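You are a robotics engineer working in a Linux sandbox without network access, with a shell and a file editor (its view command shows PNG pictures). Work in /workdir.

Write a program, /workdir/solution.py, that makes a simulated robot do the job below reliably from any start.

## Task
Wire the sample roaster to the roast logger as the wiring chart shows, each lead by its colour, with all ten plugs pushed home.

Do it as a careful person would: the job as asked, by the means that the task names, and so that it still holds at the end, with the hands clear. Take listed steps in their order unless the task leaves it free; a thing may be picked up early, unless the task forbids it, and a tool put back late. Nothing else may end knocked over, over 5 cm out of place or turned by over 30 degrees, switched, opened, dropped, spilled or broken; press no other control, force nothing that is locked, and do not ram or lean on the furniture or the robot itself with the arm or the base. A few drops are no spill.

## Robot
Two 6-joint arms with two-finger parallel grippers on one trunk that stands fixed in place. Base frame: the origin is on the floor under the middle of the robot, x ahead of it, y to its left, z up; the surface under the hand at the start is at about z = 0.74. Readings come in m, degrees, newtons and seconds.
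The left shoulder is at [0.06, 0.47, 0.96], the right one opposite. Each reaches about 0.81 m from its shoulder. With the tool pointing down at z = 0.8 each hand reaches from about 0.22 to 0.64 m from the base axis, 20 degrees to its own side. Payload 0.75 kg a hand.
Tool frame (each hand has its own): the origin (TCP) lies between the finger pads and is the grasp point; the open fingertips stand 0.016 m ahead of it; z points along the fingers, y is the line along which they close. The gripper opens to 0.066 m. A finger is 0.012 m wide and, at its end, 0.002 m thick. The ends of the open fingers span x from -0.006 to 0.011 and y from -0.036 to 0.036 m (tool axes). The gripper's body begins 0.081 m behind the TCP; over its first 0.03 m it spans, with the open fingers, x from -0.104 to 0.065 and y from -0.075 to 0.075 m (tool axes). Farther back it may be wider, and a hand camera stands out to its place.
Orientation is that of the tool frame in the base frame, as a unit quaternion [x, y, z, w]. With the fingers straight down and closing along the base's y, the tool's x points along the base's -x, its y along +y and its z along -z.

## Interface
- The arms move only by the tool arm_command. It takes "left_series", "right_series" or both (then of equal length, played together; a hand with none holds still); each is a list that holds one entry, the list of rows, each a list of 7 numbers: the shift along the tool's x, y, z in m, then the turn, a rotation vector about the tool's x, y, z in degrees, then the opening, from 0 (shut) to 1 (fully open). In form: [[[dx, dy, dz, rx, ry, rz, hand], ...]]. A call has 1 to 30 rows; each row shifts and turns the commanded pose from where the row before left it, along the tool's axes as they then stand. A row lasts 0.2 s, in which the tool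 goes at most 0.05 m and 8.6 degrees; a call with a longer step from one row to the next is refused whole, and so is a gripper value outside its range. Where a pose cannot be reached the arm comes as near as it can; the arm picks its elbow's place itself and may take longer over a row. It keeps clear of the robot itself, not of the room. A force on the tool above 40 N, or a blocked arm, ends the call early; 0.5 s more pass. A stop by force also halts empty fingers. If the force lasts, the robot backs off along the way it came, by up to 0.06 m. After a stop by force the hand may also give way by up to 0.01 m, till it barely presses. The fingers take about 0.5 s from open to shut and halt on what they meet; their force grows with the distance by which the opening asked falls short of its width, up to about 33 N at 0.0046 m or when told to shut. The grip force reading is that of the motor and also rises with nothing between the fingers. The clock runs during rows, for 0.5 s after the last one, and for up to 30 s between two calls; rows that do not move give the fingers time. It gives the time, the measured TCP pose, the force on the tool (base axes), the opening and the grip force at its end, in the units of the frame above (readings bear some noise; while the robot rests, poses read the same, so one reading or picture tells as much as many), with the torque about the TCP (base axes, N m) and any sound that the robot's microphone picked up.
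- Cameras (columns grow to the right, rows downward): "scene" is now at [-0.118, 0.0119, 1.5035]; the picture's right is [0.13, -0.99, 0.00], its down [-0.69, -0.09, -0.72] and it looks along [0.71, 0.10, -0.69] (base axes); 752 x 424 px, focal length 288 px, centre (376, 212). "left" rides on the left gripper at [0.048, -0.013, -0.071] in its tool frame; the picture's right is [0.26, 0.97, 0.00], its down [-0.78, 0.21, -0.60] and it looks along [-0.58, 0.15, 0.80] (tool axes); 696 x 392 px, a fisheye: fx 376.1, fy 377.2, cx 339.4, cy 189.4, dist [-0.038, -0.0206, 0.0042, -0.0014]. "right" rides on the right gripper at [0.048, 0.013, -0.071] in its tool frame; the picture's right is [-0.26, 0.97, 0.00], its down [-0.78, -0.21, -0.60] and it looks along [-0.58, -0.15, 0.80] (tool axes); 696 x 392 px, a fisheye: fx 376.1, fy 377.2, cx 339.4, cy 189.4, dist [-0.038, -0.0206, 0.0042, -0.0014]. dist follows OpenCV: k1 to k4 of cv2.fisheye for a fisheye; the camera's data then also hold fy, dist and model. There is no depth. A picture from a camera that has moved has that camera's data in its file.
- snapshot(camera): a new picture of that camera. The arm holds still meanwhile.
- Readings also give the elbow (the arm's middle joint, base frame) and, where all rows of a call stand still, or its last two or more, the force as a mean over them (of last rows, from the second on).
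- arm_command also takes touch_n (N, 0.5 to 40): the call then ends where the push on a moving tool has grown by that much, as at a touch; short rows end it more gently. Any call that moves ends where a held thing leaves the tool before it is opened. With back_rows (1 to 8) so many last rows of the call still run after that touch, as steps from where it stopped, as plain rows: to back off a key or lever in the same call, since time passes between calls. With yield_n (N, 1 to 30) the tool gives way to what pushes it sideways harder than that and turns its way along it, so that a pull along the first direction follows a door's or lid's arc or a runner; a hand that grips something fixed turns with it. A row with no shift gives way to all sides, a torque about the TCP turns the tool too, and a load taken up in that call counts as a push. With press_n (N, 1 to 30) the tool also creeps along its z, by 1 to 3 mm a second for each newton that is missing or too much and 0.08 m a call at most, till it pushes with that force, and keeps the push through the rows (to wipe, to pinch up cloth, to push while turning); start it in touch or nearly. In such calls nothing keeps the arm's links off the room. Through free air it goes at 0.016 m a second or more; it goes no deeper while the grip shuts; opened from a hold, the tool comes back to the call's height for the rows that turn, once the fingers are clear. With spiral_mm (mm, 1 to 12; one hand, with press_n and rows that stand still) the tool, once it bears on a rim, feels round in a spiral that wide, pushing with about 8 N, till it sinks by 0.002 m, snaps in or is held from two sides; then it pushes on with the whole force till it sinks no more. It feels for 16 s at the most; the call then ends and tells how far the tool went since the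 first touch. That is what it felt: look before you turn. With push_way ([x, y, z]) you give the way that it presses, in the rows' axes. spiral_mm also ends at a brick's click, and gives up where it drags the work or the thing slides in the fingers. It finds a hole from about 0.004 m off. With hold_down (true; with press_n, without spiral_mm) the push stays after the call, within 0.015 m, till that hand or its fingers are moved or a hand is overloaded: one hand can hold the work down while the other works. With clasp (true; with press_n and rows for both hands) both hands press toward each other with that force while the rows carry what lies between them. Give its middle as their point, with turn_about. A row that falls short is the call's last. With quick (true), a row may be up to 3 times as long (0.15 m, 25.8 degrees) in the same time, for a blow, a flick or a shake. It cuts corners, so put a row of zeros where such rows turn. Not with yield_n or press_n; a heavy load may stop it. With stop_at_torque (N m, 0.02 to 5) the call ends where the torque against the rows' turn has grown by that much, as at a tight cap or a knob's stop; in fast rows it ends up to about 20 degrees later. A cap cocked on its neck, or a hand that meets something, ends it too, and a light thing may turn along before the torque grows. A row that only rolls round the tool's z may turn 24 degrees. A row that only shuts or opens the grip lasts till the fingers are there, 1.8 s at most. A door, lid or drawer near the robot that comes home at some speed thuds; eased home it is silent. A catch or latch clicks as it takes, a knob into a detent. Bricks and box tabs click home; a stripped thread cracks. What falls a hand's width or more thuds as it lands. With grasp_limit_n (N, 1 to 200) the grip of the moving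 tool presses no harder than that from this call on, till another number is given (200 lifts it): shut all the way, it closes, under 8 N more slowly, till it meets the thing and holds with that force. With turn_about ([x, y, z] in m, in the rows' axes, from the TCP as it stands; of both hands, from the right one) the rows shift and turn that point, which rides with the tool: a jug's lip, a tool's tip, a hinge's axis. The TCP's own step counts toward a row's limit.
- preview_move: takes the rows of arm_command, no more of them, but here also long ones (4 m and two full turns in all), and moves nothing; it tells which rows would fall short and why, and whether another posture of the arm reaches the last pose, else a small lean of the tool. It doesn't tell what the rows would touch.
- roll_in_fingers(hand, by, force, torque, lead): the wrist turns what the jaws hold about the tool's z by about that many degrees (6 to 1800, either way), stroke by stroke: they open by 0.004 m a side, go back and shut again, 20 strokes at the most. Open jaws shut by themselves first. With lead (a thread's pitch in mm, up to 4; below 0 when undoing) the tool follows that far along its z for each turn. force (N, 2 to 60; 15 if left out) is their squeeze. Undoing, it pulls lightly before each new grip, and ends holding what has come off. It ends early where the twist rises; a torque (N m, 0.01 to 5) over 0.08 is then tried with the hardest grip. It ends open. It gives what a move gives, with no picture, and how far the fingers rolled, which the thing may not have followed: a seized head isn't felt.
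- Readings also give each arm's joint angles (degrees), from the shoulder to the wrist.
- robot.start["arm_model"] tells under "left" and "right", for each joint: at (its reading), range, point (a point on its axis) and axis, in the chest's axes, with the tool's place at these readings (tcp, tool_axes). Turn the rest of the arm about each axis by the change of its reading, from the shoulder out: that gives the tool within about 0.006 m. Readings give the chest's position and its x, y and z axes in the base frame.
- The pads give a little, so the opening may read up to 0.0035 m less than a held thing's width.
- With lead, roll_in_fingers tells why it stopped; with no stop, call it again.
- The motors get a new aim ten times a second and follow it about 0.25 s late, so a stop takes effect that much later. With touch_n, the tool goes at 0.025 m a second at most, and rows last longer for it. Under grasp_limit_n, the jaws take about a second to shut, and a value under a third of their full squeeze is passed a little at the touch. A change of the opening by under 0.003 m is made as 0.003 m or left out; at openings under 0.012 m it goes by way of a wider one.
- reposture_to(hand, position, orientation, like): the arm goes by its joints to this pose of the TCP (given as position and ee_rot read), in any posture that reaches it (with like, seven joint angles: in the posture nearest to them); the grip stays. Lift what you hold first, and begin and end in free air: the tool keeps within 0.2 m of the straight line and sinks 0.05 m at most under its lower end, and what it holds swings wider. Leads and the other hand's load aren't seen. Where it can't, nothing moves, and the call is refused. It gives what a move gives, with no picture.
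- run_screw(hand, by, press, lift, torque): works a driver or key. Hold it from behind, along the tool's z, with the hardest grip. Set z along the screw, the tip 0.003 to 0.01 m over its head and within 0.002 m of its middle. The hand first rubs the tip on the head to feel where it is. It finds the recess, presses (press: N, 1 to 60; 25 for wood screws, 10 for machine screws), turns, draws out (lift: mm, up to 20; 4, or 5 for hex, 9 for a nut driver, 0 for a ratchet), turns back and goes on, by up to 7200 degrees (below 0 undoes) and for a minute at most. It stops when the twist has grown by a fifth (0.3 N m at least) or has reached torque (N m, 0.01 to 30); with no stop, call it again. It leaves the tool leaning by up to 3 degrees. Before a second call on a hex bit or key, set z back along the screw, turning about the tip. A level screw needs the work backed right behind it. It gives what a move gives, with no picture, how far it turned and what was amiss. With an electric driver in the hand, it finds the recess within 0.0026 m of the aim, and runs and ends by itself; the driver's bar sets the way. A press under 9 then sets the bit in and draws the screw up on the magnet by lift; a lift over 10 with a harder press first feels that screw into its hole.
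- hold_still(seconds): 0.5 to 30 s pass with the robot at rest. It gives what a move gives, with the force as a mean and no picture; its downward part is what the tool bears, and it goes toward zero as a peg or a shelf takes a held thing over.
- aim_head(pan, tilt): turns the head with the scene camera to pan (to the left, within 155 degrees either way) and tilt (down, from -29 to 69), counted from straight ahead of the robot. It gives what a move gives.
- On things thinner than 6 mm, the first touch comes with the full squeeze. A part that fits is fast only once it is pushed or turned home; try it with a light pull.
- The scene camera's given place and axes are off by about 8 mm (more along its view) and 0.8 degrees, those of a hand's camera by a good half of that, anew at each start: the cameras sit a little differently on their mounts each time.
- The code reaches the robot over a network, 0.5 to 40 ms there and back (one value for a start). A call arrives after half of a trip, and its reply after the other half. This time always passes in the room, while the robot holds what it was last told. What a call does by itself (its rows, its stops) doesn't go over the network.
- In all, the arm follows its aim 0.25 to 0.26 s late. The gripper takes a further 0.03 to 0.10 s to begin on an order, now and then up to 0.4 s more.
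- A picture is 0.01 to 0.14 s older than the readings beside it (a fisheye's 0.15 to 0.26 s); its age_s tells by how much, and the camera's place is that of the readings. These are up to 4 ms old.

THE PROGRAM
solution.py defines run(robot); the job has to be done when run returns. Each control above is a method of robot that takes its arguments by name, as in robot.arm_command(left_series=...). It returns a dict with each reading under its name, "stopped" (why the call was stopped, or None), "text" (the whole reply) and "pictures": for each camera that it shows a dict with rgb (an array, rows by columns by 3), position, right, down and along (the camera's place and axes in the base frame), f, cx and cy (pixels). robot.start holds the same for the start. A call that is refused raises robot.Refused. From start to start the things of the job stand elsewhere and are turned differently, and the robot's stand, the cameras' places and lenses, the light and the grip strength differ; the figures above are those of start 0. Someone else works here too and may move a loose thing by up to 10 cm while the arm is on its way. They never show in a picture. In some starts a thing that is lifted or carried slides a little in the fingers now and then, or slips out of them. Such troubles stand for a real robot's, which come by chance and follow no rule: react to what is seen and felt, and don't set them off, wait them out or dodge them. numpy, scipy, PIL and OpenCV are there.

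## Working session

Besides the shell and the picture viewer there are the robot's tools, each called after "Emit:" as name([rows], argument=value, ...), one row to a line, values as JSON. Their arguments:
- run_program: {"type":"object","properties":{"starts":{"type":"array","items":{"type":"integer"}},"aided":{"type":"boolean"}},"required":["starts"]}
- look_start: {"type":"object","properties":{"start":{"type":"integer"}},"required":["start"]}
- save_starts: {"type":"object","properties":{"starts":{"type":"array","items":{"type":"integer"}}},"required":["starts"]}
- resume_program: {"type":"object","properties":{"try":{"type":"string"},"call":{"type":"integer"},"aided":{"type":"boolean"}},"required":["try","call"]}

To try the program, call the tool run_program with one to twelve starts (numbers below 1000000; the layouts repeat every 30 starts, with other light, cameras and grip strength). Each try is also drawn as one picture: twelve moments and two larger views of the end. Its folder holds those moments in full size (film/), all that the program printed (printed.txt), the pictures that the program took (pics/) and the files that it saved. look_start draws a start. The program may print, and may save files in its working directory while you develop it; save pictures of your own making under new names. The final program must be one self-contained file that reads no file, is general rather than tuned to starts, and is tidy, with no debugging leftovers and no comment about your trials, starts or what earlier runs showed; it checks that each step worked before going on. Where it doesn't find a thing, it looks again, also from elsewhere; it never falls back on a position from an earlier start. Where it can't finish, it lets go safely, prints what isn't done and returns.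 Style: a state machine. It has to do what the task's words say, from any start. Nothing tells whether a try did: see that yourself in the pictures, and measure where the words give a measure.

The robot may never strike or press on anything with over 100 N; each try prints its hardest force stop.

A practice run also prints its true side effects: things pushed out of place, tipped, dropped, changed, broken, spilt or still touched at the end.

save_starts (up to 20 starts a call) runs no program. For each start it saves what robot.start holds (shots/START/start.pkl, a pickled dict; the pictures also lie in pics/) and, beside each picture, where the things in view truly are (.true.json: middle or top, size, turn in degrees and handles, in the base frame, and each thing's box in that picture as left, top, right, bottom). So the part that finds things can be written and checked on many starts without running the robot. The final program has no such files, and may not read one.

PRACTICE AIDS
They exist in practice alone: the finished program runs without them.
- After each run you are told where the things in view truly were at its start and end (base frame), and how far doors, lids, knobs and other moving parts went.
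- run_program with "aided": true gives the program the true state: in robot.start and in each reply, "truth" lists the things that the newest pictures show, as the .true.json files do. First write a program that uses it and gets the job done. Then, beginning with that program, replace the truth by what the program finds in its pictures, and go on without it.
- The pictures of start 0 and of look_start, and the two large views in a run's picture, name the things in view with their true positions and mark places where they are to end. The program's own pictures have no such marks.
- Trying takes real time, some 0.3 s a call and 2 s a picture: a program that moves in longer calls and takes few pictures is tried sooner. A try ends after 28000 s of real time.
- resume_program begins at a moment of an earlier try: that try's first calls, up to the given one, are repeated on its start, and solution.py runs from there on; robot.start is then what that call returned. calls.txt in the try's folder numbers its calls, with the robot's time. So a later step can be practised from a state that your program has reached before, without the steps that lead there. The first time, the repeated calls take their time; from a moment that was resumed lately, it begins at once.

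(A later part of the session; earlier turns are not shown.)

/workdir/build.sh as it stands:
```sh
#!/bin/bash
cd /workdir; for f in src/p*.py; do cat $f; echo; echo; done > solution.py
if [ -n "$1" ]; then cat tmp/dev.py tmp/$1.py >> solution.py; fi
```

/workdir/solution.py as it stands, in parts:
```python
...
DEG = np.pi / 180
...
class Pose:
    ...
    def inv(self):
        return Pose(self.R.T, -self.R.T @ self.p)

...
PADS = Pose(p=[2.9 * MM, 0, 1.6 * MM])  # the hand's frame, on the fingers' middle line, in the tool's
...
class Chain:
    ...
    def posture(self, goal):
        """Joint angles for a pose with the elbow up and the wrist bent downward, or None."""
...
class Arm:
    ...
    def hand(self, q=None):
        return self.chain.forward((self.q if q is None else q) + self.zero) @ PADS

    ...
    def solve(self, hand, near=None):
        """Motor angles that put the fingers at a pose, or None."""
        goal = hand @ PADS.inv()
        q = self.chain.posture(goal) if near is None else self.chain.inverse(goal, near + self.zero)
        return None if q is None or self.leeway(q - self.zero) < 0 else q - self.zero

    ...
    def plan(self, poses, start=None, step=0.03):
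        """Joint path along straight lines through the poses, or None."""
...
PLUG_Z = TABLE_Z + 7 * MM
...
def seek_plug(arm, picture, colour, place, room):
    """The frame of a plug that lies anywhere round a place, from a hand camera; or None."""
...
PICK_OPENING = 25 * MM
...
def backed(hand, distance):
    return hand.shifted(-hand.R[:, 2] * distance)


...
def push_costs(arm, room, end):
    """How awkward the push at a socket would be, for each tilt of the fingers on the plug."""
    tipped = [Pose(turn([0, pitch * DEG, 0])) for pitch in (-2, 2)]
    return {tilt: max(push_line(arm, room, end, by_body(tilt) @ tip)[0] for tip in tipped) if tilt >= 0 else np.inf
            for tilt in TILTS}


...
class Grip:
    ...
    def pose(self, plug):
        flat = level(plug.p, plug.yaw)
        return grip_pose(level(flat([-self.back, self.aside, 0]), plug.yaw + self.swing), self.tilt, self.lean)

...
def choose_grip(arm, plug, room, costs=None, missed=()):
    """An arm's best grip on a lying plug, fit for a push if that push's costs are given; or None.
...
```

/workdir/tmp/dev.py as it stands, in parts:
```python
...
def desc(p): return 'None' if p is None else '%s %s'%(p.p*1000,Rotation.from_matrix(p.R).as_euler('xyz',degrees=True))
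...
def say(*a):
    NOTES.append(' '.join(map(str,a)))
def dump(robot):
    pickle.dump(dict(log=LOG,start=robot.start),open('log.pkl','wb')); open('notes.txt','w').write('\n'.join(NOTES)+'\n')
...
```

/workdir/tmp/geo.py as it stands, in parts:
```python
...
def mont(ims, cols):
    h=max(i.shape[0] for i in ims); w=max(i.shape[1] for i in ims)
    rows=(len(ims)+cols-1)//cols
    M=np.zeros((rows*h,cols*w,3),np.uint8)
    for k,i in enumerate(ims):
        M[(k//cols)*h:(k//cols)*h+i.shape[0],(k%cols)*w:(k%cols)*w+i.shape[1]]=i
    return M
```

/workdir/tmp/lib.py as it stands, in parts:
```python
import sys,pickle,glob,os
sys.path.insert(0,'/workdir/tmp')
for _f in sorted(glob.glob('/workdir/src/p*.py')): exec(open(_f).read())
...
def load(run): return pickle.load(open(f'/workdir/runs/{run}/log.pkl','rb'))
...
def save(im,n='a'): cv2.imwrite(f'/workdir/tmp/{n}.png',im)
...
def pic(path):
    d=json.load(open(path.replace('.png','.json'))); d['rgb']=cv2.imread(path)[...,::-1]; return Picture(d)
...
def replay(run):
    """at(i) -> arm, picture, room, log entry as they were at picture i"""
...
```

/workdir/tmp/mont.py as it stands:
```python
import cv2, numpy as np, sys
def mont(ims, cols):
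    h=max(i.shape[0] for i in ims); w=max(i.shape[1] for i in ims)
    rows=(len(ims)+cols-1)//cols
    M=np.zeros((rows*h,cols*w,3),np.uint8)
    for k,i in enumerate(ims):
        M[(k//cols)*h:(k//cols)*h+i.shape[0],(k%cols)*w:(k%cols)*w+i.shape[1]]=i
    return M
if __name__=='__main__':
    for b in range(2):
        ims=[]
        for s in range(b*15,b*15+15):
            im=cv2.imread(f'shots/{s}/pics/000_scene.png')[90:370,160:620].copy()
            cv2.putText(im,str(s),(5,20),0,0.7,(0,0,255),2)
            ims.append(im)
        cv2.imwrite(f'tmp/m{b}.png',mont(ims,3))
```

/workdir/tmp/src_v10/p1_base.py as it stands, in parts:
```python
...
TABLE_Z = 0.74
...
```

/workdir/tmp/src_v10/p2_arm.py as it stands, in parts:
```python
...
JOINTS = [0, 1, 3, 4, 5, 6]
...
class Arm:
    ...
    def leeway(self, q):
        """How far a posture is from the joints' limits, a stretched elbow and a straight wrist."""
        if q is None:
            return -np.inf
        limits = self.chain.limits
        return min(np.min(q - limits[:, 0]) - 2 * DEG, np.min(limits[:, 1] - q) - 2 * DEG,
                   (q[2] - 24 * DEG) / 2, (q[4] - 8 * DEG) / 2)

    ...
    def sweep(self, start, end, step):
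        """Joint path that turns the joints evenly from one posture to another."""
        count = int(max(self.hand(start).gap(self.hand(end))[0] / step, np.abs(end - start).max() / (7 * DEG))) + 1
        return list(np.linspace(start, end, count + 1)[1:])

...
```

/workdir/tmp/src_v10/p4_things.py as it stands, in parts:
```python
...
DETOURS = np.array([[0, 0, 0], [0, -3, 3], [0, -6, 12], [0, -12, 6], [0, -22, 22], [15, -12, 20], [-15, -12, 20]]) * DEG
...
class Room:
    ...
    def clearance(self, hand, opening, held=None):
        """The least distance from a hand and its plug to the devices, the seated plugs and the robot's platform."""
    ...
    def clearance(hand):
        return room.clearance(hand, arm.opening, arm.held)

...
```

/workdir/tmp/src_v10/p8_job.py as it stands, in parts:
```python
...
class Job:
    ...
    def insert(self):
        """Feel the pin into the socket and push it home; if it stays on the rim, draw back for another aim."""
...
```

Emit:
run_program(starts=[1035,1037,1038,1039,1040,1041,56242,250713,481926,617009,733358,904577])

```text
start 1035: the program ran to its end; ended at 906 s after 715 calls; force stops 1, the hardest at 40 N; side effects: none; picture: runs/054_start1035/film.png
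truly, at the start (base frame, m): yellow lead middle [0.383, 0.107, 0.743]; yellow plug middle [0.437, 0.404, 0.747], turned -6.0 degrees; yellow plug middle [0.327, -0.19, 0.747], turned -11.0 degrees; green lead middle [0.512, 0.046, 0.743]; green plug middle [0.543, 0.347, 0.747], turned -11.0 degrees; green plug middle [0.485, -0.255, 0.747], turned -4.0 degrees; white lead middle [0.477, -0.042, 0.743]; white plug middle [0.477, 0.261, 0.747], turned 0.0 degrees; white plug middle [0.479, -0.344, 0.747], turned 7.0 degrees; blue lead middle [0.272, 0.099, 0.743]; blue plug middle [0.305, 0.398, 0.747], turned -6.0 degrees; blue plug middle [0.239, -0.2, 0.747], turned -6.0 degrees; red lead middle [0.384, -0.044, 0.743]; red plug middle [0.402, 0.257, 0.747], turned -1.0 degrees; red plug middle [0.363, -0.344, 0.747], turned -4.0 degrees
truly, at the end (base frame, m): yellow lead middle [0.393, 0.066, 0.759]; yellow plug middle [0.524, 0.245, 0.785], turned -90.0 degrees; yellow plug middle [0.524, -0.115, 0.785], turned 90.0 degrees; green lead middle [0.469, -0.024, 0.755]; green plug middle [0.524, 0.195, 0.785], turned -90.0 degrees; green plug middle [0.524, -0.165, 0.785], turned -161.0 degrees; white lead middle [0.383, 0.008, 0.756]; white plug middle [0.524, 0.145, 0.785], turned -90.0 degrees; white plug middle [0.524, -0.065, 0.785], turned 90.0 degrees; blue lead middle [0.39, -0.079, 0.762]; blue plug middle [0.522, 0.095, 0.785], turned -90.0 degrees; blue plug middle [0.522, -0.265, 0.785], turned 90.0 degrees; red lead middle [0.386, -0.103, 0.756]; red plug middle [0.522, 0.045, 0.785], turned -90.0 degrees; red plug middle [0.522, -0.215, 0.785], turned 90.0 degrees; new ring burr middle [0.376, -0.6, 0.751], turned -90.0 degrees
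All ten plugs are home.

start 1037: the program ran to its end; ended at 848 s after 656 calls; force stops 0; side effects: none; picture: runs/054_start1037/film.png
truly, at the start (base frame, m): yellow lead middle [0.307, -0.031, 0.744]; yellow plug middle [0.311, 0.272, 0.747], turned 0.0 degrees; yellow plug middle [0.3, -0.334, 0.747], turned -1.0 degrees; green lead middle [0.516, -0.074, 0.743]; green plug middle [0.502, 0.229, 0.747], turned 3.0 degrees; green plug middle [0.53, -0.377, 0.747], turned 3.0 degrees; white lead middle [0.411, -0.044, 0.743]; white plug middle [0.354, 0.252, 0.747], turned 8.0 degrees; white plug middle [0.453, -0.34, 0.747], turned 8.0 degrees; blue lead middle [0.3, 0.095, 0.743]; blue plug middle [0.348, 0.39, 0.747], turned -7.0 degrees; blue plug middle [0.246, -0.2, 0.747], turned -10.0 degrees; red lead middle [0.378, 0.014, 0.744]; red plug middle [0.377, 0.307, 0.747], turned 1.0 degrees; red plug middle [0.411, -0.28, 0.747], turned 2.0 degrees
truly, at the end (base frame, m): yellow lead middle [0.393, 0.059, 0.759]; yellow plug middle [0.524, 0.245, 0.785], turned -90.0 degrees; yellow plug middle [0.524, -0.115, 0.785], turned 90.0 degrees; green lead middle [0.442, -0.017, 0.755]; green plug middle [0.524, 0.195, 0.785], turned -90.0 degrees; green plug middle [0.524, -0.165, 0.785], turned 90.0 degrees; white lead middle [0.397, -0.014, 0.758]; white plug middle [0.524, 0.145, 0.785], turned -90.0 degrees; white plug middle [0.524, -0.065, 0.785], turned 90.0 degrees; blue lead middle [0.392, -0.069, 0.759]; blue plug middle [0.522, 0.095, 0.785], turned -90.0 degrees; blue plug middle [0.522, -0.265, 0.785], turned 90.0 degrees; red lead middle [0.389, -0.077, 0.757]; red plug middle [0.522, 0.045, 0.785],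 turned -90.0 degrees; red plug middle [0.522, -0.215, 0.785], turned 90.0 degrees; new ring burr middle [0.376, -0.6, 0.751], turned -90.0 degrees
All ten plugs are home.

start 1038: the program ran to its end; ended at 1210 s after 881 calls; force stops 1, the hardest at 40 N; side effects: none; picture: runs/054_start1038/film.png
truly, at the start (base frame, m): yellow lead middle [0.315, 0.081, 0.743]; yellow plug middle [0.315, 0.384, 0.747], turned 0.0 degrees; yellow plug middle [0.315, -0.222, 0.747], turned 0.0 degrees; green lead middle [0.521, -0.058, 0.743]; green plug middle [0.527, 0.244, 0.747], turned -3.0 degrees; green plug middle [0.539, -0.36, 0.747], turned 12.0 degrees; white lead middle [0.473, 0.026, 0.743]; white plug middle [0.513, 0.326, 0.747], turned -8.0 degrees; white plug middle [0.434, -0.275, 0.747], turned -7.0 degrees; blue lead middle [0.253, -0.042, 0.743]; blue plug middle [0.253, 0.259, 0.747], turned 0.0 degrees; blue plug middle [0.254, -0.343, 0.747], turned 0.0 degrees; red lead middle [0.391, -0.098, 0.743]; red plug middle [0.387, 0.202, 0.747], turned 1.0 degrees; red plug middle [0.394, -0.399, 0.747], turned 1.0 degrees
truly, at the end (base frame, m): yellow lead middle [0.488, 0.155, 0.787]; yellow plug middle [0.524, 0.295, 0.785], turned -90.0 degrees; yellow plug middle [0.524, -0.065, 0.785], turned 89.0 degrees; green lead middle [0.461, 0.074, 0.764]; green plug middle [0.524, 0.245, 0.785], turned -90.0 degrees; green plug middle [0.524, -0.115, 0.785], turned -90.0 degrees; white lead middle [0.374, 0.086, 0.757]; white plug middle [0.524, 0.195, 0.785], turned -90.0 degrees; white plug middle [0.524, -0.015, 0.785], turned 90.0 degrees; blue lead middle [0.393, -0.034, 0.761]; blue plug middle [0.521,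 0.145, 0.786], turned -90.0 degrees; blue plug middle [0.522, -0.215, 0.785], turned 90.0 degrees; red lead middle [0.379, -0.05, 0.757]; red plug middle [0.522, 0.095, 0.785], turned -90.0 degrees; red plug middle [0.522, -0.165, 0.785], turned 90.0 degrees; new ring burr middle [0.376, -0.55, 0.751], turned -90.0 degrees
grasp: the left arm has no way there
grasp: the left arm has no way there
grasp: the left arm has no way there
grasp: the left arm has no way there
All ten plugs are home.

start 1039: the program ran to its end; ended at 917 s after 715 calls; force stops 0; side effects: none; picture: runs/054_start1039/film.png
truly, at the start (base frame, m): yellow lead middle [0.308, 0.01, 0.743]; yellow plug middle [0.315, 0.313, 0.747], turned -1.0 degrees; yellow plug middle [0.301, -0.293, 0.747], turned -1.0 degrees; green lead middle [0.462, 0.107, 0.743]; green plug middle [0.433, 0.409, 0.747], turned 6.0 degrees; green plug middle [0.492, -0.194, 0.747], turned 6.0 degrees; white lead middle [0.419, -0.093, 0.743]; white plug middle [0.361, 0.205, 0.747], turned 12.0 degrees; white plug middle [0.481, -0.389, 0.747], turned 19.0 degrees; blue lead middle [0.249, 0.027, 0.743]; blue plug middle [0.258, 0.328, 0.747], turned -2.0 degrees; blue plug middle [0.239, -0.273, 0.747], turned -2.0 degrees; red lead middle [0.446, -0.018, 0.743]; red plug middle [0.417, 0.282, 0.747], turned 5.0 degrees; red plug middle [0.476, -0.317, 0.747], turned 7.0 degrees
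truly, at the end (base frame, m): yellow lead middle [0.392, 0.113, 0.76]; yellow plug middle [0.524, 0.295, 0.785], turned -90.0 degrees; yellow plug middle [0.524, -0.065, 0.785], turned 90.0 degrees; green lead middle [0.407, 0.096, 0.757]; green plug middle [0.524, 0.245, 0.785], turned -90.0 degrees; green plug middle [0.524, -0.115, 0.785], turned 90.0 degrees; white lead middle [0.402, 0.028, 0.76]; white plug middle [0.524, 0.195, 0.785], turned -90.0 degrees; white plug middle [0.524, -0.015, 0.785], turned 90.0 degrees; blue lead middle [0.392, -0.027, 0.761]; blue plug middle [0.522, 0.145, 0.785], turned -90.0 degrees; blue plug middle [0.522, -0.215, 0.785], turned 90.0 degrees; red lead middle [0.394, -0.053, 0.757]; red plug middle [0.522, 0.095, 0.785], turned -90.0 degrees; red plug middle [0.522, -0.165, 0.785], turned 90.0 degrees; new ring burr middle [0.376, -0.55, 0.751], turned -90.0 degrees
grasp: something is in the way of the fingers
All ten plugs are home.

start 1040: the program ran to its end; ended at 976 s after 750 calls; force stops 1, the hardest at 40 N; side effects: none; picture: runs/054_start1040/film.png
truly, at the start (base frame, m): yellow lead middle [0.311, -0.026, 0.743]; yellow plug middle [0.323, 0.277, 0.747], turned -2.0 degrees; yellow plug middle [0.299, -0.329, 0.747], turned -2.0 degrees; green lead middle [0.445, -0.051, 0.743]; green plug middle [0.484, 0.249, 0.747], turned -7.0 degrees; green plug middle [0.406, -0.352, 0.747], turned -7.0 degrees; white lead middle [0.356, 0.016, 0.743]; white plug middle [0.354, 0.319, 0.747], turned 0.0 degrees; white plug middle [0.358, -0.287, 0.747], turned 0.0 degrees; blue lead middle [0.259, -0.006, 0.743]; blue plug middle [0.253, 0.295, 0.747], turned 1.0 degrees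; blue plug middle [0.266, -0.306, 0.747], turned 1.0 degrees; red lead middle [0.431, 0.113, 0.743]; red plug middle [0.475, 0.41, 0.747], turned -8.0 degrees; red plug middle [0.387, -0.184, 0.747], turned -8.0 degrees
truly, at the end (base frame, m): yellow lead middle [0.395, 0.098, 0.759]; yellow plug middle [0.524, 0.295, 0.785], turned -90.0 degrees; yellow plug middle [0.524, -0.065, 0.785], turned 90.0 degrees; green lead middle [0.399, 0.065, 0.755]; green plug middle [0.524, 0.245, 0.785], turned -90.0 degrees; green plug middle [0.524, -0.115, 0.785], turned 90.0 degrees; white lead middle [0.395, 0.045, 0.759]; white plug middle [0.524, 0.195, 0.785], turned -90.0 degrees; white plug middle [0.524, -0.015, 0.785], turned 91.0 degrees; blue lead middle [0.392, -0.029, 0.761]; blue plug middle [0.522, 0.145, 0.785], turned -90.0 degrees; blue plug middle [0.522, -0.215, 0.785], turned 90.0 degrees; red lead middle [0.391, 0.007, 0.759]; red plug middle [0.522, 0.095, 0.785], turned -90.0 degrees; red plug middle [0.522, -0.165, 0.785], turned 90.0 degrees; new ring burr middle [0.376, -0.55, 0.751], turned -90.0 degrees
All ten plugs are home.

start 1041: the program ran to its end; ended at 1060 s after 758 calls; force stops 0; side effects: none; picture: runs/054_start1041/film.png
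truly, at the start (base frame, m): yellow lead middle [0.327, -0.077, 0.743]; yellow plug middle [0.288, 0.223, 0.747], turned 7.0 degrees; yellow plug middle [0.365, -0.378, 0.747], turned 7.0 degrees; green lead middle [0.517, -0.031, 0.743]; green plug middle [0.5, 0.272, 0.747], turned 3.0 degrees; green plug middle [0.535, -0.334, 0.747], turned 5.0 degrees; white lead middle [0.418, 0.106, 0.744]; white plug middle [0.476, 0.399, 0.747], turned -3.0 degrees; white plug middle [0.366, -0.191, 0.747], turned -11.0 degrees; blue lead middle [0.252, -0.023, 0.743]; blue plug middle [0.249, 0.277, 0.747], turned 1.0 degrees; blue plug middle [0.255, -0.324, 0.747], turned 1.0 degrees; red lead middle [0.473, 0.132, 0.743]; red plug middle [0.425, 0.424, 0.747], turned -3.0 degrees; red plug middle [0.497, -0.163, 0.747], turned 7.0 degrees
truly, at the end (base frame, m): yellow lead middle [0.393, 0.114, 0.757]; yellow plug middle [0.524, 0.295, 0.785], turned -90.0 degrees; yellow plug middle [0.524, -0.065, 0.785], turned 90.0 degrees; green lead middle [0.491, 0.024, 0.754]; green plug middle [0.524, 0.245, 0.785], turned -90.0 degrees; green plug middle [0.524, -0.115, 0.785], turned 90.0 degrees; white lead middle [0.46, 0.022, 0.756]; white plug middle [0.524, 0.195, 0.785], turned -90.0 degrees; white plug middle [0.524, -0.015, 0.785], turned 90.0 degrees; blue lead middle [0.393, -0.029, 0.758]; blue plug middle [0.522, 0.145, 0.785], turned -90.0 degrees; blue plug middle [0.522, -0.215, 0.785], turned 89.0 degrees; red lead middle [0.472, 0.028, 0.759]; red plug middle [0.522, 0.095, 0.785], turned -90.0 degrees; red plug middle [0.522, -0.165, 0.785], turned -90.0 degrees; new ring burr middle [0.376, -0.55, 0.751], turned -90.0 degrees
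All ten plugs are home.

start 56242: the program ran to its end; ended at 949 s after 698 calls; force stops 0; side effects: none; picture: runs/054_start56242/film.png
truly, at the start (base frame, m): yellow lead middle [0.406, 0.22, 0.743]; yellow plug middle [0.395, 0.522, 0.747], turned 3.0 degrees; yellow plug middle [0.418, -0.082, 0.747], turned 1.0 degrees; green lead middle [0.516, 0.172, 0.743]; green plug middle [0.531, 0.475, 0.747], turned -3.0 degrees; green plug middle [0.502, -0.131, 0.747], turned -3.0 degrees; white lead middle [0.359, 0.049, 0.743]; white plug middle [0.367, 0.352, 0.747], turned -2.0 degrees; white plug middle [0.351, -0.254, 0.747], turned -2.0 degrees; blue lead middle [0.262, 0.118, 0.743]; blue plug middle [0.234, 0.418, 0.747], turned 5.0 degrees; blue plug middle [0.29, -0.181, 0.747], turned 5.0 degrees; red lead middle [0.399, 0.133, 0.744]; red plug middle [0.43, 0.416, 0.747], turned 18.0 degrees; red plug middle [0.386, -0.16, 0.747], turned 3.0 degrees
truly, at the end (base frame, m): yellow lead middle [0.393, 0.17, 0.758]; yellow plug middle [0.524, 0.345, 0.785], turned -90.0 degrees; yellow plug middle [0.524, -0.015, 0.785], turned 90.0 degrees; green lead middle [0.396, 0.131, 0.757]; green plug middle [0.524, 0.295, 0.785], turned -90.0 degrees; green plug middle [0.524, -0.065, 0.785], turned 90.0 degrees; white lead middle [0.376, 0.123, 0.759]; white plug middle [0.524, 0.245, 0.785], turned -90.0 degrees; white plug middle [0.524, 0.035, 0.785], turned 90.0 degrees; blue lead middle [0.392, 0.02, 0.761]; blue plug middle [0.522, 0.195, 0.785], turned -90.0 degrees; blue plug middle [0.522, -0.165, 0.785], turned 90.0 degrees; red lead middle [0.382, 0.041, 0.758]; red plug middle [0.522, 0.145, 0.785], turned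 -90.0 degrees; red plug middle [0.522, -0.115, 0.785], turned 90.0 degrees; new ring burr middle [0.376, -0.5, 0.751], turned -90.0 degrees
All ten plugs are home.

start 250713: the program ran to its end; ended at 1026 s after 806 calls; force stops 2, the hardest at 40 N; side effects: none; picture: runs/054_start250713/film.png
truly, at the start (base frame, m): yellow lead middle [0.393, -0.002, 0.743]; yellow plug middle [0.331, 0.289, 0.747], turned 13.0 degrees; yellow plug middle [0.469, -0.29, 0.747], turned 3.0 degrees; green lead middle [0.473, 0.105, 0.743]; green plug middle [0.437, 0.405, 0.747], turned 5.0 degrees; green plug middle [0.52, -0.195, 0.747], turned 12.0 degrees; white lead middle [0.434, -0.002, 0.743]; white plug middle [0.476, 0.298, 0.747], turned -7.0 degrees; white plug middle [0.395, -0.302, 0.747], turned -7.0 degrees; blue lead middle [0.265, 0.077, 0.743]; blue plug middle [0.289, 0.377, 0.747], turned -5.0 degrees; blue plug middle [0.24, -0.222, 0.747], turned -5.0 degrees; red lead middle [0.463, 0.01, 0.744]; red plug middle [0.391, 0.302, 0.747], turned 13.0 degrees; red plug middle [0.529, -0.282, 0.747], turned 17.0 degrees
truly, at the end (base frame, m): yellow lead middle [0.392, 0.162, 0.758]; yellow plug middle [0.524, 0.345, 0.785], turned -90.0 degrees; yellow plug middle [0.524, -0.015, 0.785], turned 90.0 degrees; green lead middle [0.403, 0.129, 0.756]; green plug middle [0.524, 0.295, 0.785], turned -90.0 degrees; green plug middle [0.524, -0.065, 0.785], turned 89.0 degrees; white lead middle [0.405, 0.079, 0.76]; white plug middle [0.524, 0.245, 0.785], turned -90.0 degrees; white plug middle [0.524, 0.035, 0.785], turned 91.0 degrees; blue lead middle [0.392, 0.021, 0.76]; blue plug middle [0.522, 0.195, 0.785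], turned -90.0 degrees; blue plug middle [0.522, -0.165, 0.785], turned 90.0 degrees; red lead middle [0.397, 0.001, 0.756]; red plug middle [0.522, 0.145, 0.785], turned -90.0 degrees; red plug middle [0.522, -0.115, 0.785], turned 89.0 degrees; new ring burr middle [0.376, -0.5, 0.751], turned -90.0 degrees
All ten plugs are home.

start 481926: the program ran to its end; ended at 870 s after 657 calls; force stops 0; side effects: none; picture: runs/054_start481926/film.png
truly, at the start (base frame, m): yellow lead middle [0.332, 0.131, 0.743]; yellow plug middle [0.322, 0.433, 0.747], turned -1.0 degrees; yellow plug middle [0.304, -0.164, 0.747], turned -25.0 degrees; green lead middle [0.487, 0.101, 0.743]; green plug middle [0.524, 0.399, 0.747], turned -6.0 degrees; green plug middle [0.457, -0.197, 0.747], turned -2.0 degrees; white lead middle [0.335, -0.074, 0.744]; white plug middle [0.335, 0.226, 0.747], turned 11.0 degrees; white plug middle [0.325, -0.376, 0.747], turned -2.0 degrees; blue lead middle [0.246, -0.073, 0.743]; blue plug middle [0.231, 0.228, 0.747], turned 3.0 degrees; blue plug middle [0.262, -0.373, 0.747], turned 3.0 degrees; red lead middle [0.499, -0.059, 0.744]; red plug middle [0.474, 0.24, 0.747], turned -2.0 degrees; red plug middle [0.511, -0.358, 0.747], turned 3.0 degrees
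truly, at the end (base frame, m): yellow lead middle [0.392, 0.114, 0.758]; yellow plug middle [0.524, 0.295, 0.785], turned -90.0 degrees; yellow plug middle [0.524, -0.065, 0.785], turned 90.0 degrees; green lead middle [0.397, 0.082, 0.757]; green plug middle [0.524, 0.245, 0.785], turned -90.0 degrees; green plug middle [0.524, -0.115, 0.785], turned 90.0 degrees; white lead middle [0.384, 0.058, 0.758]; white plug middle [0.524, 0.195, 0.785], turned -90.0 degrees; white plug middle [0.524, -0.015, 0.785], turned 90.0 degrees; blue lead middle [0.392, -0.032, 0.76]; blue plug middle [0.522, 0.145, 0.785], turned -90.0 degrees; blue plug middle [0.522, -0.215, 0.785], turned 89.0 degrees; red lead middle [0.428, -0.046, 0.756]; red plug middle [0.522, 0.095, 0.785], turned -90.0 degrees; red plug middle [0.522, -0.165, 0.785], turned 90.0 degrees; new ring burr middle [0.376, -0.55, 0.751], turned -90.0 degrees
All ten plugs are home.

start 617009: the program ran to its end; ended at 915 s after 701 calls; force stops 0; side effects: none; picture: runs/054_start617009/film.png
truly, at the start (base frame, m): yellow lead middle [0.417, 0.061, 0.743]; yellow plug middle [0.36, 0.358, 0.747], turned 11.0 degrees; yellow plug middle [0.475, -0.237, 0.747], turned 11.0 degrees; green lead middle [0.501, -0.16, 0.743]; green plug middle [0.495, 0.143, 0.747], turned 1.0 degrees; green plug middle [0.508, -0.463, 0.747], turned 1.0 degrees; white lead middle [0.314, -0.121, 0.743]; white plug middle [0.289, 0.181, 0.747], turned 2.0 degrees; white plug middle [0.346, -0.421, 0.747], turned 7.0 degrees; blue lead middle [0.283, -0.009, 0.743]; blue plug middle [0.268, 0.288, 0.747], turned 1.0 degrees; blue plug middle [0.299, -0.306, 0.747], turned 11.0 degrees; red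 lead middle [0.404, -0.057, 0.743]; red plug middle [0.333, 0.236, 0.747], turned 14.0 degrees; red plug middle [0.475, -0.349, 0.747], turned 14.0 degrees
truly, at the end (base frame, m): yellow lead middle [0.403, 0.034, 0.755]; yellow plug middle [0.524, 0.195, 0.785], turned -90.0 degrees; yellow plug middle [0.524, -0.165, 0.785], turned 90.0 degrees; green lead middle [0.49, -0.071, 0.754]; green plug middle [0.524, 0.145, 0.785], turned -90.0 degrees; green plug middle [0.524, -0.215, 0.785], turned 90.0 degrees; white lead middle [0.423, -0.092, 0.767]; white plug middle [0.524, 0.095, 0.785], turned -89.0 degrees; white plug middle [0.524, -0.115, 0.785], turned 90.0 degrees; blue lead middle [0.415, -0.096, 0.763]; blue plug middle [0.522, 0.045, 0.785], turned -90.0 degrees; blue plug middle [0.522, -0.315, 0.785], turned 89.0 degrees; red lead middle [0.381, -0.139, 0.755]; red plug middle [0.522, -0.004, 0.785], turned -92.0 degrees; red plug middle [0.522, -0.265, 0.785], turned 90.0 degrees; new ring burr middle [0.376, -0.65, 0.751], turned -90.0 degrees
All ten plugs are home.

start 733358: the program ran to its end; ended at 865 s after 664 calls; force stops 0; side effects: none; picture: runs/054_start733358/film.png
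truly, at the start (base frame, m): yellow lead middle [0.311, 0.002, 0.743]; yellow plug middle [0.303, 0.298, 0.747], turned -7.0 degrees; yellow plug middle [0.323, -0.294, 0.747], turned -7.0 degrees; green lead middle [0.474, 0.116, 0.743]; green plug middle [0.48, 0.417, 0.747], turned -5.0 degrees; green plug middle [0.475, -0.183, 0.747], turned -9.0 degrees; white lead middle [0.449, -0.059, 0.744]; white plug middle [0.507, 0.238, 0.747], turned -15.0 degrees; white plug middle [0.42, -0.36, 0.747], turned -3.0 degrees; blue lead middle [0.346, 0.162, 0.744]; blue plug middle [0.396, 0.457, 0.747], turned -10.0 degrees; blue plug middle [0.272, -0.128, 0.747], turned -11.0 degrees; red lead middle [0.439, -0.029, 0.743]; red plug middle [0.423, 0.27, 0.747], turned 3.0 degrees; red plug middle [0.459, -0.327, 0.747], turned 2.0 degrees
truly, at the end (base frame, m): yellow lead middle [0.395, 0.098, 0.76]; yellow plug middle [0.524, 0.295, 0.785], turned -89.0 degrees; yellow plug middle [0.524, -0.065, 0.785], turned 90.0 degrees; green lead middle [0.397, 0.074, 0.756]; green plug middle [0.524, 0.245, 0.785], turned -90.0 degrees; green plug middle [0.524, -0.115, 0.785], turned 90.0 degrees; white lead middle [0.422, 0.025, 0.759]; white plug middle [0.524, 0.195, 0.785], turned -90.0 degrees; white plug middle [0.524, -0.015, 0.785], turned 91.0 degrees; blue lead middle [0.393, -0.026, 0.76]; blue plug middle [0.522, 0.145, 0.785], turned -90.0 degrees; blue plug middle [0.522, -0.215, 0.785], turned 90.0 degrees; red lead middle [0.381, -0.045, 0.756]; red plug middle [0.522, 0.095, 0.785], turned -90.0 degrees; red plug middle [0.522, -0.165, 0.785], turned 90.0 degrees; new ring burr middle [0.376, -0.55, 0.751], turned -90.0 degrees
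All ten plugs are home.

start 904577: the program ran to its end; ended at 867 s after 649 calls; force stops 0; side effects: none; picture: runs/054_start904577/film.png
truly, at the start (base frame, m): yellow lead middle [0.307, -0.031, 0.744]; yellow plug middle [0.311, 0.272, 0.747], turned 0.0 degrees; yellow plug middle [0.3, -0.334, 0.747], turned -1.0 degrees; green lead middle [0.516, -0.074, 0.743]; green plug middle [0.502, 0.229, 0.747], turned 3.0 degrees; green plug middle [0.53, -0.377, 0.747], turned 3.0 degrees; white lead middle [0.411, -0.044, 0.743]; white plug middle [0.354, 0.252, 0.747], turned 8.0 degrees; white plug middle [0.453, -0.34, 0.747], turned 8.0 degrees; blue lead middle [0.3, 0.095, 0.743]; blue plug middle [0.348, 0.39, 0.747], turned -7.0 degrees; blue plug middle [0.246, -0.2, 0.747], turned -10.0 degrees; red lead middle [0.378, 0.014, 0.744]; red plug middle [0.377, 0.307, 0.747], turned 1.0 degrees; red plug middle [0.411, -0.28, 0.747], turned 2.0 degrees
truly, at the end (base frame, m): yellow lead middle [0.394, 0.059, 0.759]; yellow plug middle [0.524, 0.245, 0.785], turned -90.0 degrees; yellow plug middle [0.524, -0.115, 0.785], turned 90.0 degrees; green lead middle [0.474, -0.015, 0.756]; green plug middle [0.524, 0.195, 0.785], turned -90.0 degrees; green plug middle [0.524, -0.165, 0.785], turned 90.0 degrees; white lead middle [0.397, -0.014, 0.758]; white plug middle [0.524, 0.145, 0.785], turned -90.0 degrees; white plug middle [0.524, -0.065, 0.785], turned 90.0 degrees; blue lead middle [0.392, -0.069, 0.759]; blue plug middle [0.522, 0.095, 0.785], turned -90.0 degrees; blue plug middle [0.522, -0.265, 0.785], turned 90.0 degrees; red lead middle [0.389, -0.079, 0.757]; red plug middle [0.522, 0.045, 0.785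], turned -90.0 degrees; red plug middle [0.522, -0.215, 0.785], turned 90.0 degrees; new ring burr middle [0.376, -0.6, 0.751], turned -90.0 degrees
All ten plugs are home.
```

View /workdir/runs/054_start1038/film.png

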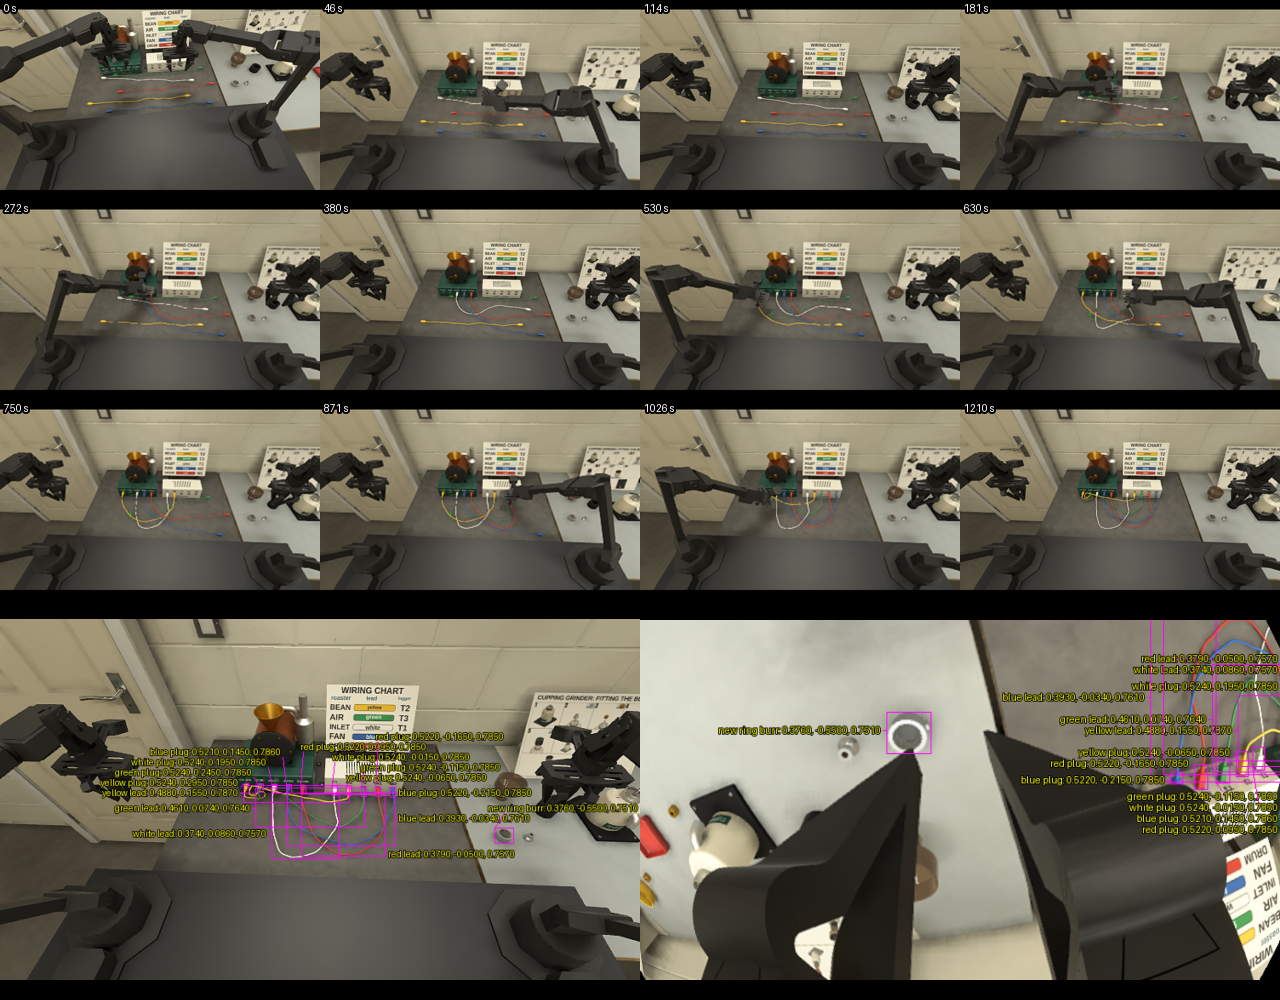

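```bash
cd /workdir; ls runs/054_start1038/pics | grep png | tr '\n' ' '; head -3 runs/054_start1038/calls.txt | cut -c1-200
```

```text
000_left.png 000_right.png 000_scene.png 005_scene.png 007_left.png 010_left.png 012_left.png 015_left.png 018_left.png 020_left.png 023_left.png 027_right.png 030_right.png 033_right.png 035_right.png 038_right.png 040_right.png 043_right.png 045_right.png 049_left.png 051_left.png 055_right.png 058_right.png 060_right.png 063_scene.png 066_left.png 068_left.png 085_left.png 101_left.png 126_left.png 128_scene.png 130_left.png 133_left.png 149_left.png 164_left.png 192_left.png 217_left.png 220_scene.png 222_left.png 224_left.png 240_left.png 256_left.png 280_left.png 303_left.png 305_scene.png 307_left.png 310_left.png 326_left.png 348_scene.png 350_left.png 352_scene.png 354_left.png 356_scene.png 358_left.png 360_scene.png 362_left.png 364_scene.png 366_left.png 368_left.png 383_left.png 397_left.png 424_left.png 447_left.png 449_scene.png 451_right.png 453_right.png 468_right.png 482_right.png 508_right.png 510_scene.png 512_right.png 514_right.png 528_right.png 543_right.png 569_right.png 572_scene.png 574_right.png 576_right.png 590_right.png 606_right.png 631_right.png 633_scene.png 635_right.png 637_right.png 650_right.png 664_right.png 690_right.png 692_scene.png 694_right.png 696_right.png 709_right.png 724_right.png 749_right.png 751_scene.png 753_left.png 757_left.png 774_left.png 789_left.png 804_left.png 818_left.png 849_left.png 864_left.png 879_left.png 905_left.png 907_left.png 909_left.png 911_left.png 913_left.png 915_left.png 918_right.png 920_right.png 922_right.png 924_right.png 926_right.png 930_left.png 932_left.png 1 2.8 s arm_command
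2 5.5 s arm_command
3 6.7 s aim_head
```

```bash
cd /workdir && python3 - <<'E'
import sys; sys.path.insert(0,'/workdir/tmp')
from lib import *
d='runs/054_start1038/pics/'
ims=[]
for n in '751_scene 753_left 757_left 774_left 789_left 804_left 818_left 849_left 864_left 879_left 905_left 907_left 915_left 930_left 932_left'.split():
    im=cv2.imread(d+n+'.png')
    im=cv2.resize(im[60:300,180:600],(400,226)) if 'scene' in n else cv2.resize(im[::-1,::-1],(400,226))
    im=np.ascontiguousarray(im); cv2.putText(im,n,(2,12),0,0.45,(0,255,255),1); ims.append(im)
save(mont(ims,3))
E
```

```text
(no output)
```

View /workdir/tmp/a.png

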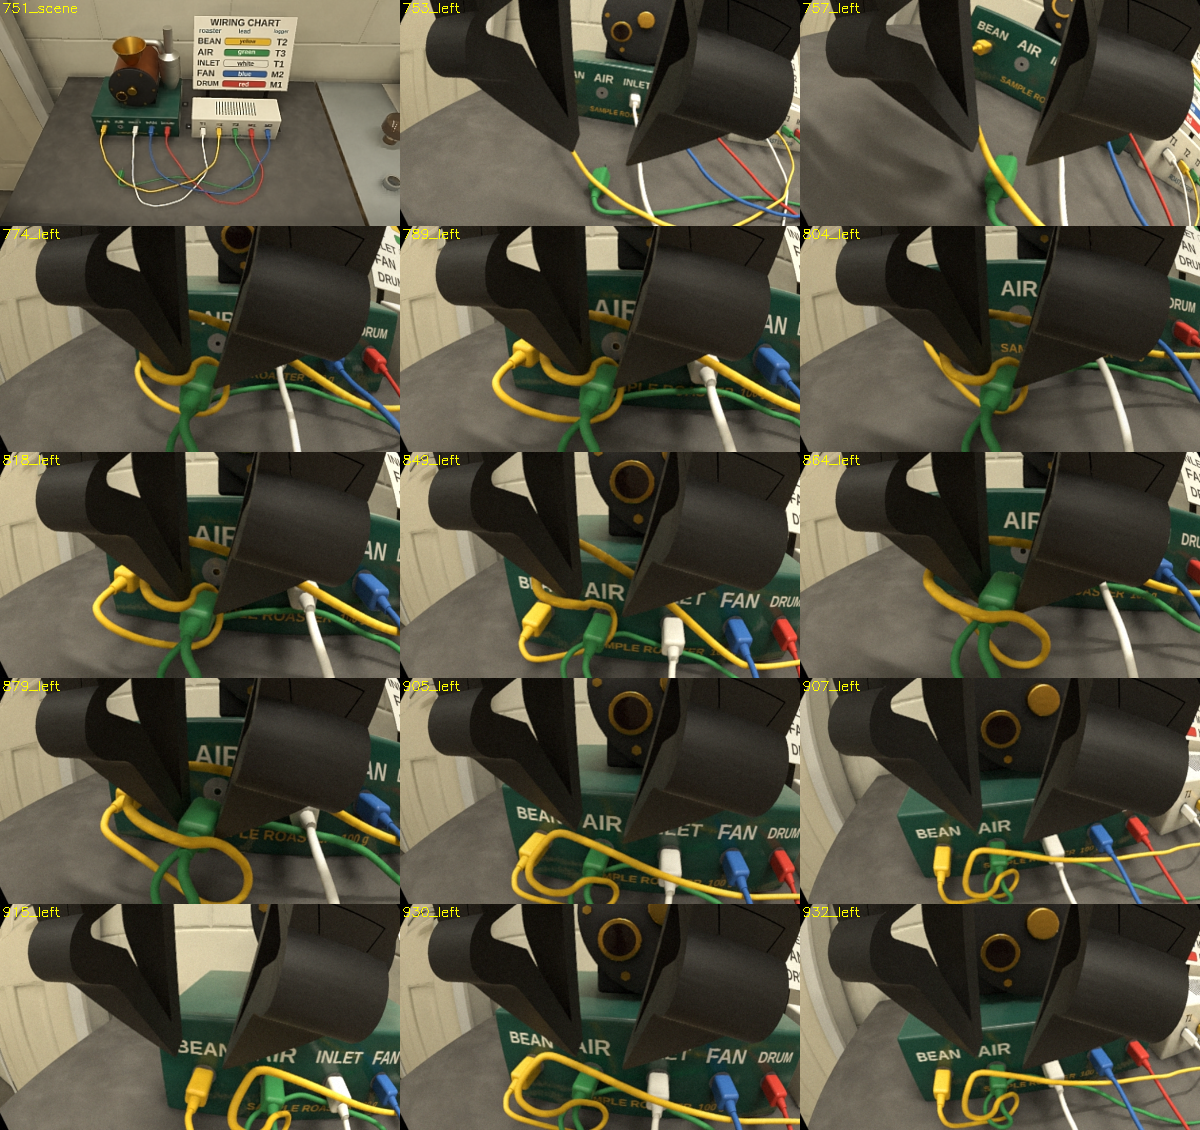

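```bash
cd /workdir && ./build.sh full && cat >> solution.py <<'E'
_route=route
ROUTES=[]
def route(arm, goal, room, step=0.04):
    r=_route(arm,goal,room,step)
    if r is None:
        ROUTES.append(dict(side=arm.side,q=arm.q,zero=arm.zero,goal=(goal.R,goal.p),opening=arm.opening,held=arm.held and (arm.held.R,arm.held.p),frames={k:(v.R,v.p) for k,v in room.frames.items()},ends=[(e.colour,e.device,e.socket,e.seated,e.roll) for e in room.ends]))
        say('   NOROUTE',arm.q/DEG,desc(goal),arm.solve(goal)); pickle.dump(ROUTES,open('routes.pkl','wb'))
    return r
E
python3 - <<'E'
import sys; sys.path.insert(0,'/workdir/tmp')
from lib import *
d='runs/054_start1038/pics/'
ims=[]
for n in '305_scene 307_left 348_scene 350_left'.split():
    im=cv2.imread(d+n+'.png')
    im=cv2.resize(im[60:300,180:600],(500,282)) if 'scene' in n else cv2.resize(im[::-1,::-1],(500,282))
    im=np.ascontiguousarray(im); cv2.putText(im,n,(2,12),0,0.45,(0,255,255),1); ims.append(im)
save(mont(ims,2))
E
```

```text
(no output)
```

Emit:
run_program(starts=[1038])

```text
start 1038: the program ran to its end; ended at 913 s after 692 calls; force stops 0; side effects: none; picture: runs/055_start1038/film.png
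truly, at the start (base frame, m): yellow lead middle [0.315, 0.081, 0.743]; yellow plug middle [0.315, 0.384, 0.747], turned 0.0 degrees; yellow plug middle [0.315, -0.222, 0.747], turned 0.0 degrees; green lead middle [0.521, -0.058, 0.743]; green plug middle [0.527, 0.244, 0.747], turned -3.0 degrees; green plug middle [0.539, -0.36, 0.747], turned 12.0 degrees; white lead middle [0.473, 0.026, 0.743]; white plug middle [0.513, 0.326, 0.747], turned -8.0 degrees; white plug middle [0.434, -0.275, 0.747], turned -7.0 degrees; blue lead middle [0.253, -0.042, 0.743]; blue plug middle [0.253, 0.259, 0.747], turned 0.0 degrees; blue plug middle [0.254, -0.343, 0.747], turned 0.0 degrees; red lead middle [0.391, -0.098, 0.743]; red plug middle [0.387, 0.202, 0.747], turned 1.0 degrees; red plug middle [0.394, -0.399, 0.747], turned 1.0 degrees
truly, at the end (base frame, m): yellow lead middle [0.391, 0.107, 0.759]; yellow plug middle [0.524, 0.295, 0.785], turned -90.0 degrees; yellow plug middle [0.524, -0.065, 0.785], turned 90.0 degrees; green lead middle [0.398, 0.065, 0.755]; green plug middle [0.524, 0.245, 0.785], turned -90.0 degrees; green plug middle [0.524, -0.115, 0.785], turned 90.0 degrees; white lead middle [0.376, 0.096, 0.757]; white plug middle [0.524, 0.195, 0.785], turned -90.0 degrees; white plug middle [0.524, -0.015, 0.785], turned 91.0 degrees; blue lead middle [0.392, -0.032, 0.761]; blue plug middle [0.522, 0.145, 0.785], turned -90.0 degrees; blue plug middle [0.522, -0.215, 0.785], turned 90.0 degrees; red lead middle [0.384, -0.065, 0.758]; red plug middle [0.522, 0.095, 0.785], turned -90.0 degrees; red plug middle [0.522, -0.165, 0.785], turned 90.0 degrees; new ring burr middle [0.376, -0.55, 0.751], turned -90.0 degrees
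All ten plugs are home.
{'pecks': 10, 'snaps': 10, 'relays': 1, 'troubles': 0, 'again': 0}
```

View /workdir/tmp/a.png

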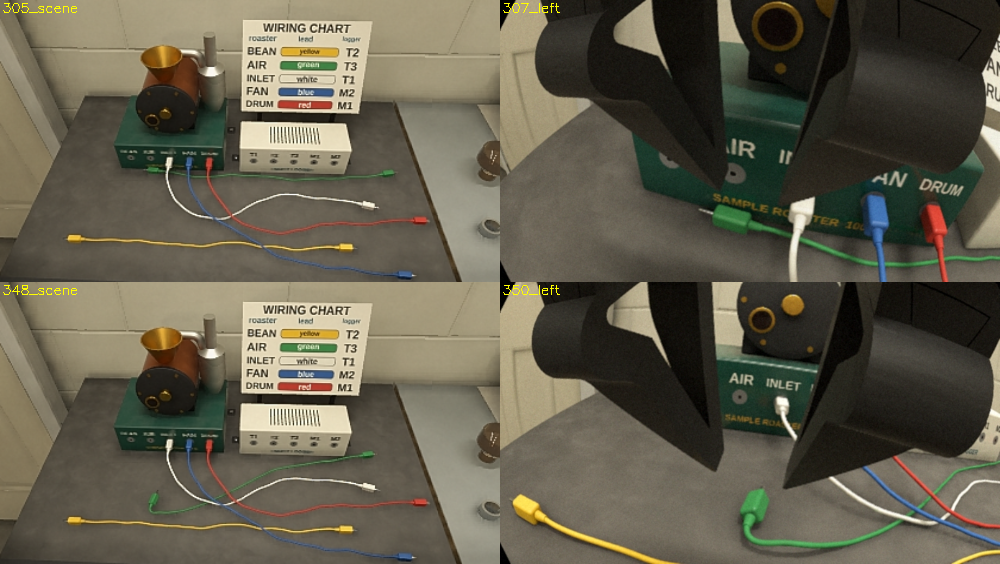

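```bash
cd /workdir && cp tmp/solution_v10.py solution.py && cat > tmp/an85.py <<'E'
from lib import *
D,at,E=replay('055_start1038')
i=[i for i,l in enumerate(D['log']) if l['state']=='locate' and l['end'][:2]==('green','roaster')][-1]
a,_,room,l=at(i); end=[e for e in room.ends if e.colour=='green' and e.device=='roaster'][0]; end.arm=a
p=pic('/workdir/runs/054_start1038/pics/350_left.png')
a.q=a.chain.posture(p.pose@a.stated_mount.inv()); a.opening=PICK_OPENING; a.held=None
print('q',a.q/DEG,desc(a.hand()))
plug=seek_plug(a,p,'green',np.array([0.38,0.2,PLUG_Z]),room); print(desc(plug))
g=choose_grip(a,plug,room,push_costs(a,room,end)); print(g, g.tilt/DEG,g.lean/DEG)
h=g.pose(plug); print('grip q',a.solve(h)/DEG)
for b in (0.01,0.02,0.032,0.04):
    q=a.chain.posture(backed(h,b)@PADS.inv()); print(b,None if q is None else q/DEG,a.solve(backed(h,b)) is not None, a.plan([backed(h,b)],a.solve(h))[-1]/DEG)
print(route(a,backed(h,0.032),room) is not None, a.chain.limits/DEG)
E
python3 tmp/an85.py
```

```text
q [ 57.7   7.2 137.8 -62.6  27.7 103.6] [309.8 224.8 831.4] [179.3  32.4 170.1]
[385.6 218.2 748. ] [-31.2   1.9  -9.9]
Grip(tilt=np.float64(0.5585053606381855), lean=-0.5235987755982988, opening=0.025, swing=0.0, back=0.0, aside=0.0) 32.0 -29.999999999999996
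grip q [  31.2   26.9  137.2  156.    29.1 -123.7]
0.01 [  30.7   25.6  138.3  153.5   27.7 -122. ] True [  30.8   24.9  138.8  155.1   28.8 -123.1]
0.02 [  30.3   23.5  139.9  152.3   27.3 -121.3] True [  30.3   22.8  140.4  153.9   28.3 -122.3]
0.032 [  29.7   20.9  141.7  150.8   26.7 -120.1] True [  29.8   20.2  142.3  152.4   27.7 -121.2]
0.04 [  29.3   19.1  142.9  149.6   26.3 -119.2] True [  29.4   18.4  143.4  151.2   27.3 -120.3]
False [[-175.  175.]
 [-104.   70.]
 [   2.  178.]
 [-175.  175.]
 [-105.  126.]
 [-175.  175.]]
```

```bash
cd /workdir && cat >> tmp/an85.py <<'E'
goal=backed(h,0.032); qs=[a.q,a.solve(goal)]
print('keep',room.clearance(a.hand(),a.opening),room.clearance(goal,a.opening),'floor',min(a.hand().p[2],goal.p[2],TABLE_Z+.1)-.008)
for d in DETOURS:
  for base in qs:
    A,B=np.r_[base[:3]+d,qs[0][3:]],np.r_[base[:3]+d,qs[1][3:]]
    path=a.sweep(A,B,0.04); H=[a.hand(q) for q in path]
    print(d/DEG,'%.1f'%(a.leeway(A)/DEG),'z %.3f'%min(x.p[2] for x in H),'clear %.3f'%min(room.clearance(x,a.opening) for x in H))
import glob
Q=[]
for r in sorted(glob.glob('/workdir/runs/0[345]*/log.pkl'))[-70:]:
    try: L=pickle.load(open(r,'rb'))['log']
    except Exception: continue
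    for k,l in enumerate(L):
        if l['state']=='grasp' and L[k-1]['state']=='locate': Q.append(np.r_[np.array(l['read'][l['cam']+'_joint angles'])[JOINTS],np.array(L[k-1]['read'][l['cam']+'_joint angles'])[JOINTS][3]])
Q=np.array(Q); print(len(Q),np.percentile(np.abs(Q[:,3]),[50,80,90,95,99,100]),np.percentile(np.abs(Q[:,3]-Q[:,6]),[50,90,99,100]))
print(Q[np.abs(Q[:,3])>110])
E
python3 tmp/an85.py | tail -n +15
```

```text
keep 0.03954423954495853 0.04902200763429332 floor 0.7755954049145163
[0. 0. 0.] 9.9 z 0.803 clear -0.021
[0. 0. 0.] 9.9 z 0.735 clear 0.003
[ 0. -3.  3.] 9.9 z 0.808 clear -0.023
[ 0. -3.  3.] 9.9 z 0.743 clear -0.008
[ 0. -6. 12.] 9.9 z 0.794 clear -0.047
[ 0. -6. 12.] 9.9 z 0.747 clear -0.026
[  0. -12.   6.] 9.9 z 0.841 clear -0.004
[  0. -12.   6.] 9.9 z 0.771 clear 0.011
[  0. -22.  22.] 9.9 z 0.820 clear -0.032
[  0. -22.  22.] 9.9 z 0.777 clear -0.051
[ 15. -12.  20.] 9.9 z 0.795 clear -0.056
[ 15. -12.  20.] 9.9 z 0.760 clear -0.087
[-15. -12.  20.] 9.9 z 0.795 clear -0.033
[-15. -12.  20.] 9.9 z 0.760 clear -0.052
683 [ 26.6  38.1  44.   51.7  78.9 143.5] [  3.   11.2  41.4 137.2]
[[  41.4   22.2  134.6  143.5   16.3 -155.   125.6]]
```

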